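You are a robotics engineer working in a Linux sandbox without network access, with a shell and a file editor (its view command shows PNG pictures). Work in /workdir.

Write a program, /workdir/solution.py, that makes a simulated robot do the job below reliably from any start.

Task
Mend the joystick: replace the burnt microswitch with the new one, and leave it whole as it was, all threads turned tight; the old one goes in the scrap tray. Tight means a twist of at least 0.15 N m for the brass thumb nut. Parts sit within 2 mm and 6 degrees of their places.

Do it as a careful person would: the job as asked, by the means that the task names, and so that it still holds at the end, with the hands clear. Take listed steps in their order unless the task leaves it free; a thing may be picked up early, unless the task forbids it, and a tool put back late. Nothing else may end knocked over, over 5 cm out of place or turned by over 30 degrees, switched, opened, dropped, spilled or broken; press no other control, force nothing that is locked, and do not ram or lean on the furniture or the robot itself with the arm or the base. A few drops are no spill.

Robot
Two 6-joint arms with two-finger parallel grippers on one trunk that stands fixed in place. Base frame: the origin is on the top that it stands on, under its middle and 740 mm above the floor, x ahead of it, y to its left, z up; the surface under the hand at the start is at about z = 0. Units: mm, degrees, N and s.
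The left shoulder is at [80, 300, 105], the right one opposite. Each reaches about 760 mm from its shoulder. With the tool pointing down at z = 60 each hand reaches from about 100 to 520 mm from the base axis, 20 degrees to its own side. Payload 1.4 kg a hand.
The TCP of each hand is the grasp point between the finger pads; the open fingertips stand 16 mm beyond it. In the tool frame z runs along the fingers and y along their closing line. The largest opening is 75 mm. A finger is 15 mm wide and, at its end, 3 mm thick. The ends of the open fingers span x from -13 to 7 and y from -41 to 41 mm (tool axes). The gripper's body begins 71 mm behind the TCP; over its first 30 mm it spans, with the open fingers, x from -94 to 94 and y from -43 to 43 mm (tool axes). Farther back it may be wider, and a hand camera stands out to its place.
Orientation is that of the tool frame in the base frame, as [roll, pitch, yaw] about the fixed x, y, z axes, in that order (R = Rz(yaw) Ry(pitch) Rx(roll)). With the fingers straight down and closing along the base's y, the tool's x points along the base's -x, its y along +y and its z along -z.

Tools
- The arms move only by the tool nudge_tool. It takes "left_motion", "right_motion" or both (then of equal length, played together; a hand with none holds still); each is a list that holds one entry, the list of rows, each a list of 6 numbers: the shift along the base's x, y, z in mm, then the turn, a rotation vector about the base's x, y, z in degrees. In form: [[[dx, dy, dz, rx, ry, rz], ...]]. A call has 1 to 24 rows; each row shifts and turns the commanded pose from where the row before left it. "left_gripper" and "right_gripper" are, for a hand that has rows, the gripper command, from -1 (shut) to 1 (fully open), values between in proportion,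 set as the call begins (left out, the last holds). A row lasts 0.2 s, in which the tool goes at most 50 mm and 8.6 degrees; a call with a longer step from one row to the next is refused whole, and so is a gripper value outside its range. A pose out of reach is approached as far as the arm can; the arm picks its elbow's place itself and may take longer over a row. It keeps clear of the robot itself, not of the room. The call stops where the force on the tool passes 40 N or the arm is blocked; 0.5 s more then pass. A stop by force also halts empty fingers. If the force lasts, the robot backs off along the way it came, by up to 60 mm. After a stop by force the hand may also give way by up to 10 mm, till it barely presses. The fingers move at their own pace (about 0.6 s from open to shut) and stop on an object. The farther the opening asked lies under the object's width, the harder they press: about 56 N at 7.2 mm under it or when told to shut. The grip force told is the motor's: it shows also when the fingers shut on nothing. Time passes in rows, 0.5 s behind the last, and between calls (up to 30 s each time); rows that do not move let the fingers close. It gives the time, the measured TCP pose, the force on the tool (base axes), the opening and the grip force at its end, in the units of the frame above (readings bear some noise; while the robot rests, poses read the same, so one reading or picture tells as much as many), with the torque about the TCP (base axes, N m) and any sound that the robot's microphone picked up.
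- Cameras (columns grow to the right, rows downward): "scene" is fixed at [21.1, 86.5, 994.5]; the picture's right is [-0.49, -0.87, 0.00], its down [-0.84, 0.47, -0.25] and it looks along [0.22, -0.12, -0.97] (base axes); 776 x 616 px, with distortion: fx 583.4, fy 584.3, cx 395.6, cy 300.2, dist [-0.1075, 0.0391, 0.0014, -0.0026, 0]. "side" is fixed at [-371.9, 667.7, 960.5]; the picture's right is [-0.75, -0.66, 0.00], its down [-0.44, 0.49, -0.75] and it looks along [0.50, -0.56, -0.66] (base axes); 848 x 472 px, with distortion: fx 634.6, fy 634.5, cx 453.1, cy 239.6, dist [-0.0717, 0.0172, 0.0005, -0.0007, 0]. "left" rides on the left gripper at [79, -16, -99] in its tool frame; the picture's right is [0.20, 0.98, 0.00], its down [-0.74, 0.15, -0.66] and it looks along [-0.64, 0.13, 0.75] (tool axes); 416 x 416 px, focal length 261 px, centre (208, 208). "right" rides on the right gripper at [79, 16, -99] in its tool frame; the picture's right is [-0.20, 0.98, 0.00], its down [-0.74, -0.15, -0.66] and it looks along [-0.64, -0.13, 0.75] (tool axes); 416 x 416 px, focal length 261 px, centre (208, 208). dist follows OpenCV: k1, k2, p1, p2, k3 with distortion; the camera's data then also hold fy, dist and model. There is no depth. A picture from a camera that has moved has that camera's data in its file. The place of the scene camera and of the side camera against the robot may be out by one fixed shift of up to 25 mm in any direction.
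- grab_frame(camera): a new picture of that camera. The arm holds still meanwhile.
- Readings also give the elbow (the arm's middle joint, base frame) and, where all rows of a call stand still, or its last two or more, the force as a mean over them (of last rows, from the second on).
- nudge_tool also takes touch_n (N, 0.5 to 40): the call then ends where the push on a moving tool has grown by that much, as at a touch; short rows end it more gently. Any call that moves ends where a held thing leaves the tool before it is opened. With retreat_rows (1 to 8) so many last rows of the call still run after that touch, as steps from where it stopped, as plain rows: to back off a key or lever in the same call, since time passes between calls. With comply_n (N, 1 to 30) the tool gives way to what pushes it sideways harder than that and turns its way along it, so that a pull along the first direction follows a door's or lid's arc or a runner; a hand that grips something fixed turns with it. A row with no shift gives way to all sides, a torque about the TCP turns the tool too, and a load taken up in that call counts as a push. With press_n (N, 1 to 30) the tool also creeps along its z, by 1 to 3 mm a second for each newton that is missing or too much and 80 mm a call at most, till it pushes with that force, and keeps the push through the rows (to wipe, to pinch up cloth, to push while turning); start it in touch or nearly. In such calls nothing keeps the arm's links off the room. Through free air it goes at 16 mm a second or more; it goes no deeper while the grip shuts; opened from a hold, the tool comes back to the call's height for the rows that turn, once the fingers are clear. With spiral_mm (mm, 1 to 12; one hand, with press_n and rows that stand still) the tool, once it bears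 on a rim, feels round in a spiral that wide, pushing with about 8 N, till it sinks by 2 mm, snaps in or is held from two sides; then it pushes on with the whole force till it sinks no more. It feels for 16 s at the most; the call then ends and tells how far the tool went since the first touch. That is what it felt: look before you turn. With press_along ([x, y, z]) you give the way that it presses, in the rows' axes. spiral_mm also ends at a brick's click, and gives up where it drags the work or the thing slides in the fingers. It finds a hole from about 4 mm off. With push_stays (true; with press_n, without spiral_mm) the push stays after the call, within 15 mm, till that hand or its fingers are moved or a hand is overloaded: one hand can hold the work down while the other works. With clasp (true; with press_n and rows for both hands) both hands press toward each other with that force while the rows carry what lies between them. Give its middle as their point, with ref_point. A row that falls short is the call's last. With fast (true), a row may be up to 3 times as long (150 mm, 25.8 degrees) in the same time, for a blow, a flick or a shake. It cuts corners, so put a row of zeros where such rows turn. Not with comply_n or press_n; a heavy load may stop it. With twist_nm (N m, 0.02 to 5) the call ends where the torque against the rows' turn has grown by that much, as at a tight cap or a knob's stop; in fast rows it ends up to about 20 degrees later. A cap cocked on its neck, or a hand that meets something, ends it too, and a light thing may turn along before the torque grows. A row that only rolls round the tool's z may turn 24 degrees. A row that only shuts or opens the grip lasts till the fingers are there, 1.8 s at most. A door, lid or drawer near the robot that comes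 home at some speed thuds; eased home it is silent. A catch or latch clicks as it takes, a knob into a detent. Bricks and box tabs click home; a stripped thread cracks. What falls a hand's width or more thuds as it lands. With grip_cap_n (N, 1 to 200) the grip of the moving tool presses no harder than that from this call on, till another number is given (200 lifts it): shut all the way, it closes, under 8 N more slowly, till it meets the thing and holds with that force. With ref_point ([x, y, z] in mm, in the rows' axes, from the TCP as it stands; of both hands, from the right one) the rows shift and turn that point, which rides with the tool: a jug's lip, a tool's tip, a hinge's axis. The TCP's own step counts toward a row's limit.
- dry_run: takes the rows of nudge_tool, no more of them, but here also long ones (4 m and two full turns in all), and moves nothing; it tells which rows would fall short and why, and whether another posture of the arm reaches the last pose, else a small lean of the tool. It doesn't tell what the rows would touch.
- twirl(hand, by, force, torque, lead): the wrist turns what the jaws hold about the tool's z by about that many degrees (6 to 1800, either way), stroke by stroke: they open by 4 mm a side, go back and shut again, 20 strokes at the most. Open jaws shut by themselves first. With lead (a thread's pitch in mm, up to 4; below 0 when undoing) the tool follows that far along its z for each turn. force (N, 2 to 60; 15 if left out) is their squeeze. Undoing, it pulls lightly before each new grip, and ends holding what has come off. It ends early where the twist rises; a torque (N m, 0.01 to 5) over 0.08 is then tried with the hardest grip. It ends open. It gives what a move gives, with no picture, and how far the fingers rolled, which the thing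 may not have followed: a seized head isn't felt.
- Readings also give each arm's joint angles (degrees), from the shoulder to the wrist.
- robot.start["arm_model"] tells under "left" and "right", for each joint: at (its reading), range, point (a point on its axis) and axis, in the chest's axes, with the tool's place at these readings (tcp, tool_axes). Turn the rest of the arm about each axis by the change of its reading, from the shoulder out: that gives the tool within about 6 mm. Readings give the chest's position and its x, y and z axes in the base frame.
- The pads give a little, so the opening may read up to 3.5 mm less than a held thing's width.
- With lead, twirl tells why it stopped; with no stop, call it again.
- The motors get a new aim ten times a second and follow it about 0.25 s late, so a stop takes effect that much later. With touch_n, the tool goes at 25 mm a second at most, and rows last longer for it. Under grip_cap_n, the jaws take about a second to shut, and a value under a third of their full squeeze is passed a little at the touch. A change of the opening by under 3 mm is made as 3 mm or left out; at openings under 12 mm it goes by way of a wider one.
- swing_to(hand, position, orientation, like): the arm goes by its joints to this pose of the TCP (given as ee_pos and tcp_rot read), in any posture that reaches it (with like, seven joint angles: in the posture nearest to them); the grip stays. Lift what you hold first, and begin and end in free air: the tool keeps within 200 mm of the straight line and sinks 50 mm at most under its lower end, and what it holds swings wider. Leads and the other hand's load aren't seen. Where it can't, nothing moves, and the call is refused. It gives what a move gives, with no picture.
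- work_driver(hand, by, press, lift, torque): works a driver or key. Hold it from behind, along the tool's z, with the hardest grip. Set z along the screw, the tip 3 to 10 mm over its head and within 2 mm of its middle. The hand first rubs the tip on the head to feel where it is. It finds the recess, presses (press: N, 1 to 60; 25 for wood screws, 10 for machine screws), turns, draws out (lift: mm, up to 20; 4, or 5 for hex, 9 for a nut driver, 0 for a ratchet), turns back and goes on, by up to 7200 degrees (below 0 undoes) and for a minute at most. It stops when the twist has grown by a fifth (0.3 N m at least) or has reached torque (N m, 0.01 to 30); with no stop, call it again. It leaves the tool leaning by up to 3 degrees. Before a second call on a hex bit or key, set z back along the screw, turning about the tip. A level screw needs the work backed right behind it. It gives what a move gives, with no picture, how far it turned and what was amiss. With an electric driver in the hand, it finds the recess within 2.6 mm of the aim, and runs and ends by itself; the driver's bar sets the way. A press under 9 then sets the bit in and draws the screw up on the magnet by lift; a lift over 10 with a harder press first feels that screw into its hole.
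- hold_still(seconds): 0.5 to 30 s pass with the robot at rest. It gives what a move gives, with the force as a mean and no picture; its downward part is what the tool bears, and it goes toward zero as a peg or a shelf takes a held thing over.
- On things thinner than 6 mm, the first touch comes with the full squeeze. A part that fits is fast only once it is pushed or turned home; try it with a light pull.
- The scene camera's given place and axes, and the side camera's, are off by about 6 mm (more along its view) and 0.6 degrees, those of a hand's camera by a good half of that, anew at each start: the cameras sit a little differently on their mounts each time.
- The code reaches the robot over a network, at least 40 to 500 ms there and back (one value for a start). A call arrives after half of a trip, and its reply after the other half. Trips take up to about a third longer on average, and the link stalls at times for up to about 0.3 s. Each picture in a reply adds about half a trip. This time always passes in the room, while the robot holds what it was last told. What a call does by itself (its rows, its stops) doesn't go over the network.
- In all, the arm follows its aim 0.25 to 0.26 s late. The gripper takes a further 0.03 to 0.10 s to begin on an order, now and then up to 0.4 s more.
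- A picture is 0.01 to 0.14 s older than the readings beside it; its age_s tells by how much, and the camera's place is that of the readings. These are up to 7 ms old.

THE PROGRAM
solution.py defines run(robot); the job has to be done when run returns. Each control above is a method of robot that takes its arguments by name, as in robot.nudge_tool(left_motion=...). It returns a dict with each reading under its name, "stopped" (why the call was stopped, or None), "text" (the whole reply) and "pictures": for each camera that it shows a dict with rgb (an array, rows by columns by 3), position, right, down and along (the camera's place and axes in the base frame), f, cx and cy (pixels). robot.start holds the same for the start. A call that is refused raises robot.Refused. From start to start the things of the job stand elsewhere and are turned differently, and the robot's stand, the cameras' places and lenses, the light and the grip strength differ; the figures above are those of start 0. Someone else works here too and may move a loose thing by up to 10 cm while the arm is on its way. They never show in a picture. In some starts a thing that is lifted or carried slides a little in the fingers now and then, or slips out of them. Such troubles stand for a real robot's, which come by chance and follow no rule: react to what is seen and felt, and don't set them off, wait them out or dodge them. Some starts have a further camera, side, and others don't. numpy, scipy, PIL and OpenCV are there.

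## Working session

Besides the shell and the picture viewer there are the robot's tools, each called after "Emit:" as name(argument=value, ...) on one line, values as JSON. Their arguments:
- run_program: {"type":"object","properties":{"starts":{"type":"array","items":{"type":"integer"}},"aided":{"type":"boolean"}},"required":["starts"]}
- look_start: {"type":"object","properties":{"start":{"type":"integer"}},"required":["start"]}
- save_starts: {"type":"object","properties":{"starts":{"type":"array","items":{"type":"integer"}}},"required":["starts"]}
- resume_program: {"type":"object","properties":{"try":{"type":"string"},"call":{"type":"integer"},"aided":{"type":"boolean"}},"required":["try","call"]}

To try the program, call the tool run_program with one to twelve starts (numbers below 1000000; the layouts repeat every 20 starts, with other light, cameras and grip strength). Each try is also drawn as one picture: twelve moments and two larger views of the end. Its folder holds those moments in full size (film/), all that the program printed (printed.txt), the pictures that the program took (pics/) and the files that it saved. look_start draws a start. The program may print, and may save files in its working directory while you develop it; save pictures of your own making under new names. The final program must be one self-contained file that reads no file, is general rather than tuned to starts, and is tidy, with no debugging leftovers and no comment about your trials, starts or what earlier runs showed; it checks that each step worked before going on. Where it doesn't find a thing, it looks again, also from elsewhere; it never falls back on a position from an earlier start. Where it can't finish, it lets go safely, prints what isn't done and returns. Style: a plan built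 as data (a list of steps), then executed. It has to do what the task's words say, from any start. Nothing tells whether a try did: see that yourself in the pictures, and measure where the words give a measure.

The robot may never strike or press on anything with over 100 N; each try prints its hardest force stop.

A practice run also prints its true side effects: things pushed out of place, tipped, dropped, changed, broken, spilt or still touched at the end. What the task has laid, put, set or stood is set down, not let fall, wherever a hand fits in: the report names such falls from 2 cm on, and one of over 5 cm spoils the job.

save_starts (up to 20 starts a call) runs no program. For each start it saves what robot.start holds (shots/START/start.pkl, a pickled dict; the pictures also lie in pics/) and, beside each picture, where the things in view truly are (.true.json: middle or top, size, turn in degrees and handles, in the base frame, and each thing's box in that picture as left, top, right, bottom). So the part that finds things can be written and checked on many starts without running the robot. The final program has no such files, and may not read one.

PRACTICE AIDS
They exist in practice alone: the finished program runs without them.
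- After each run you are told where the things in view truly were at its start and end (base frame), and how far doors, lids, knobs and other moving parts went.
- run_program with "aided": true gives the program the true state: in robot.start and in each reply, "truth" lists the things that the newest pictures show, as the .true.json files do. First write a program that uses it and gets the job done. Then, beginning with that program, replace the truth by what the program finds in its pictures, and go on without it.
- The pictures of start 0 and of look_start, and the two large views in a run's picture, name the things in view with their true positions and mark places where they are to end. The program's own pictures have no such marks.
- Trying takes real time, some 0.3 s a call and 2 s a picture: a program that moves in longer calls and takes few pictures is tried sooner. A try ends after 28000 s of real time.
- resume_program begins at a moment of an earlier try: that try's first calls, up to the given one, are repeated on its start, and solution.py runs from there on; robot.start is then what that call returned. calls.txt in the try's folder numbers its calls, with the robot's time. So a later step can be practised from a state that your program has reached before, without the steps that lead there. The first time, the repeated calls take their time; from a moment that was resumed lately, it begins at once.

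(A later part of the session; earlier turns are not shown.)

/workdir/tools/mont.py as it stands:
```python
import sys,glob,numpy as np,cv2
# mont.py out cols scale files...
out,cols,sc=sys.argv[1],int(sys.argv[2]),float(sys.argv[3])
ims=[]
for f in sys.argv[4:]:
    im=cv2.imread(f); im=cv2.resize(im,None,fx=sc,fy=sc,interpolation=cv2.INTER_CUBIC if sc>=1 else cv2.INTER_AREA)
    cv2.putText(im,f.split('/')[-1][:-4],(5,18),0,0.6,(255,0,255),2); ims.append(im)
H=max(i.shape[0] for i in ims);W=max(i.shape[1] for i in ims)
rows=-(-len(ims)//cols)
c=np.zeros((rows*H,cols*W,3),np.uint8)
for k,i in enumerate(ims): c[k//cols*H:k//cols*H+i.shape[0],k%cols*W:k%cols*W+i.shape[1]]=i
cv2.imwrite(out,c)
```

View /workdir/out/m.png

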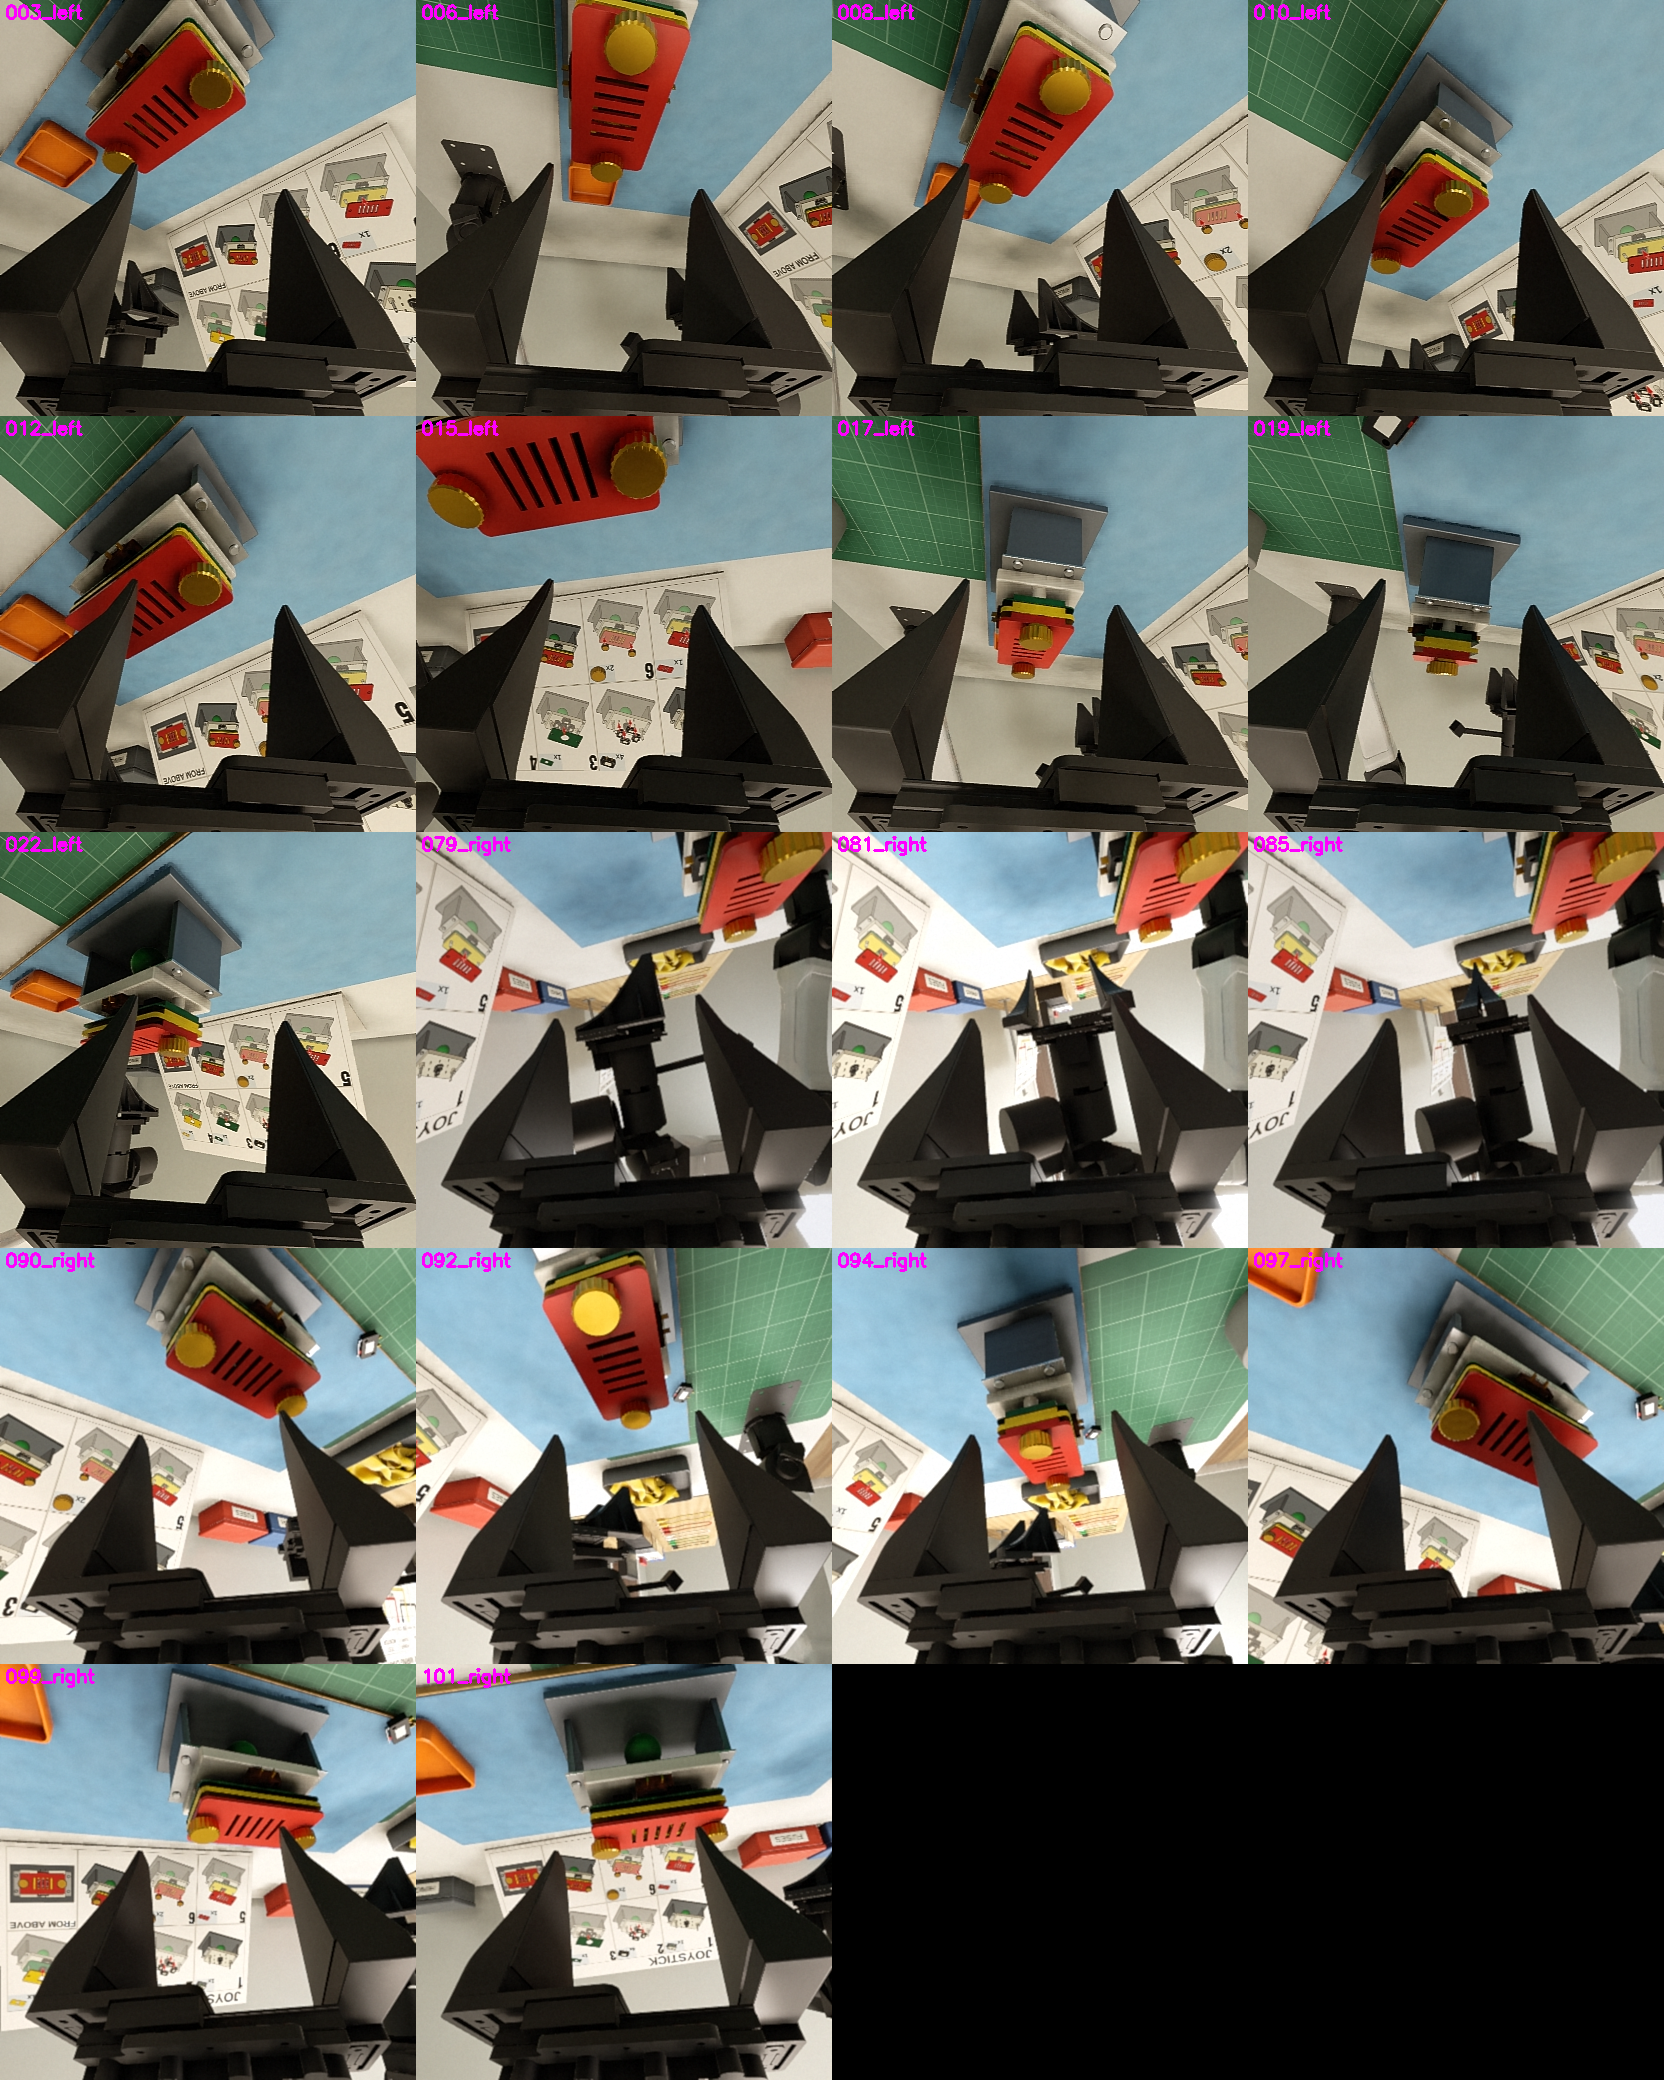

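```bash
cd /workdir; cat > tools/crop.py <<'E'
import sys,cv2,numpy as np
# crop.py out cols scale  file:x:y:w:h ...
out,cols,sc=sys.argv[1],int(sys.argv[2]),float(sys.argv[3]); ims=[]
for a in sys.argv[4:]:
    f,x,y,w,h=a.split(':'); x,y,w,h=map(int,(x,y,w,h))
    im=cv2.imread(f)[y:y+h,x:x+w]; im=(255*(im/255.)**0.7).astype(np.uint8)
    im=cv2.resize(im,None,fx=sc,fy=sc,interpolation=cv2.INTER_CUBIC)
    for u in range((x//20+1)*20,x+w,20): cv2.putText(im,str(u),(int((u-x+.5)*sc)-10,10),0,.35,(255,0,255),1); cv2.line(im,(int((u-x+.5)*sc),12),(int((u-x+.5)*sc),18),(255,0,255))
    for v in range((y//20+1)*20,y+h,20): cv2.putText(im,str(v),(0,int((v-y+.5)*sc)+4),0,.35,(255,0,255),1); cv2.line(im,(22,int((v-y+.5)*sc)),(28,int((v-y+.5)*sc)),(255,0,255))
    ims.append(im)
H=max(i.shape[0] for i in ims);W=max(i.shape[1] for i in ims); rows=-(-len(ims)//cols)
c=np.zeros((rows*H,cols*W,3),np.uint8)
for k,i in enumerate(ims): c[k//cols*H:k//cols*H+i.shape[0],k%cols*W:k%cols*W+i.shape[1]]=i
cv2.imwrite(out,c)
E
P=runs/004_start0/pics; python3 tools/crop.py out/m.png 3 3.2 $P/012_left.png:60:20:210:210 $P/017_left.png:110:60:210:210 $P/019_left.png:110:80:210:210 $P/022_left.png:50:30:210:210 $P/101_right.png:120:0:210:210 $P/010_left.png:100:50:210:230
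```

```text
(no output)
```

View /workdir/out/m.png

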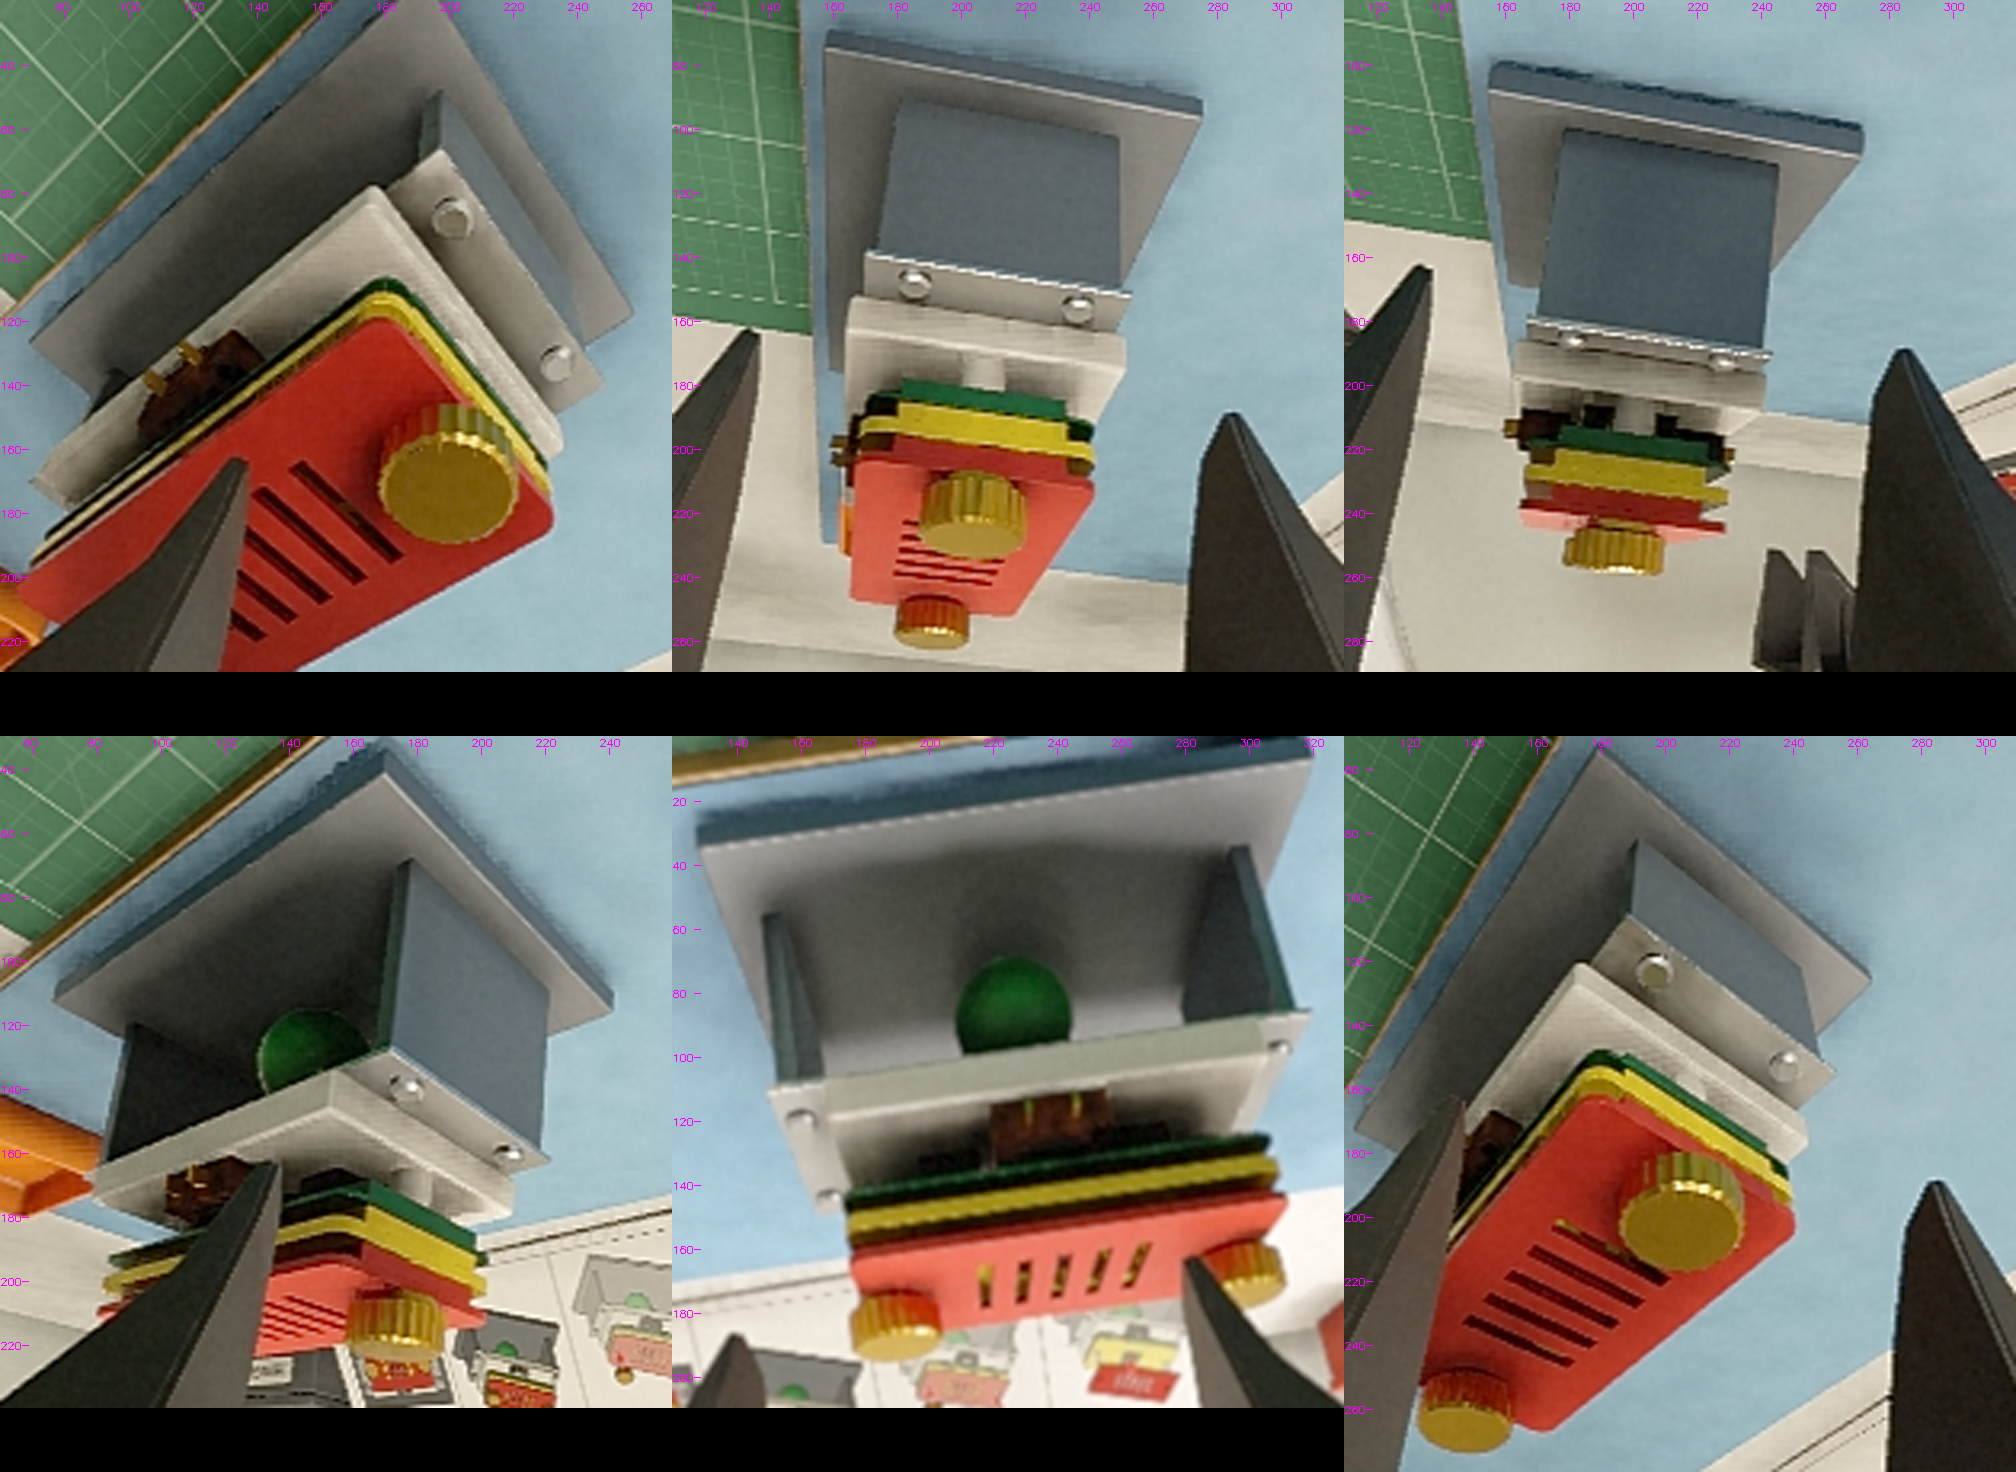

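```bash
cd /workdir
python3 - <<'E'
import pickle,numpy as np,cv2
from scipy.spatial.transform import Rotation as Rot
np.set_printoptions(precision=3,suppress=True,linewidth=200)
for h in ('left','right'):
    ims=[]
    for s in range(20):
        d=pickle.load(open(f'shots/{s}/start.pkl','rb')); p=d['pictures'][h]
        R=Rot.from_euler('xyz',d[h+'_tcp_rot'],degrees=True).as_matrix()
        if s<3: print(h,R.T@(p['position']-d[h+'_ee_pos']),R.T@p['right'],R.T@p['down'],R.T@p['along'],d[h+'_grip_width'])
        if s<10: ims.append(p['rgb'][130:330,60:360,::-1])
    globals()[h]=np.vstack([np.hstack(ims[:5]),np.hstack(ims[5:])])
cv2.imwrite('out/m.png',np.vstack([left,right]))
E
P=runs/004_start0/pics; python3 tools/crop.py out/m2.png 3 4 $P/079_right.png:140:110:150:150 $P/081_right.png:160:110:150:150 $P/085_right.png:170:110:150:150 $P/006_left.png:50:150:150:200 $P/019_left.png:240:170:150:200 runs/002_start0/pics/028_left.png:130:160:160:200
```

```text
left [ 79.106 -16.213 -99.814] [ 0.204  0.979 -0.001] [-0.738  0.153 -0.658] [-0.644  0.135  0.753] 74.9
left [  79.338  -16.365 -100.39 ] [0.203 0.979 0.   ] [-0.739  0.153 -0.656] [-0.643  0.133  0.755] 75.0
left [ 79.15  -16.597 -99.763] [0.202 0.979 0.001] [-0.738  0.153 -0.658] [-0.644  0.133  0.753] 74.9
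right [ 79.004  16.782 -98.513] [-0.203  0.979 -0.002] [-0.738 -0.155 -0.657] [-0.644 -0.131  0.754] 74.9
right [ 79.362  16.747 -98.37 ] [-0.202  0.979  0.001] [-0.738 -0.152 -0.657] [-0.644 -0.133  0.754] 75.0
right [ 78.962  16.149 -98.484] [-0.204  0.979 -0.002] [-0.738 -0.154 -0.657] [-0.644 -0.133  0.754] 74.9
```

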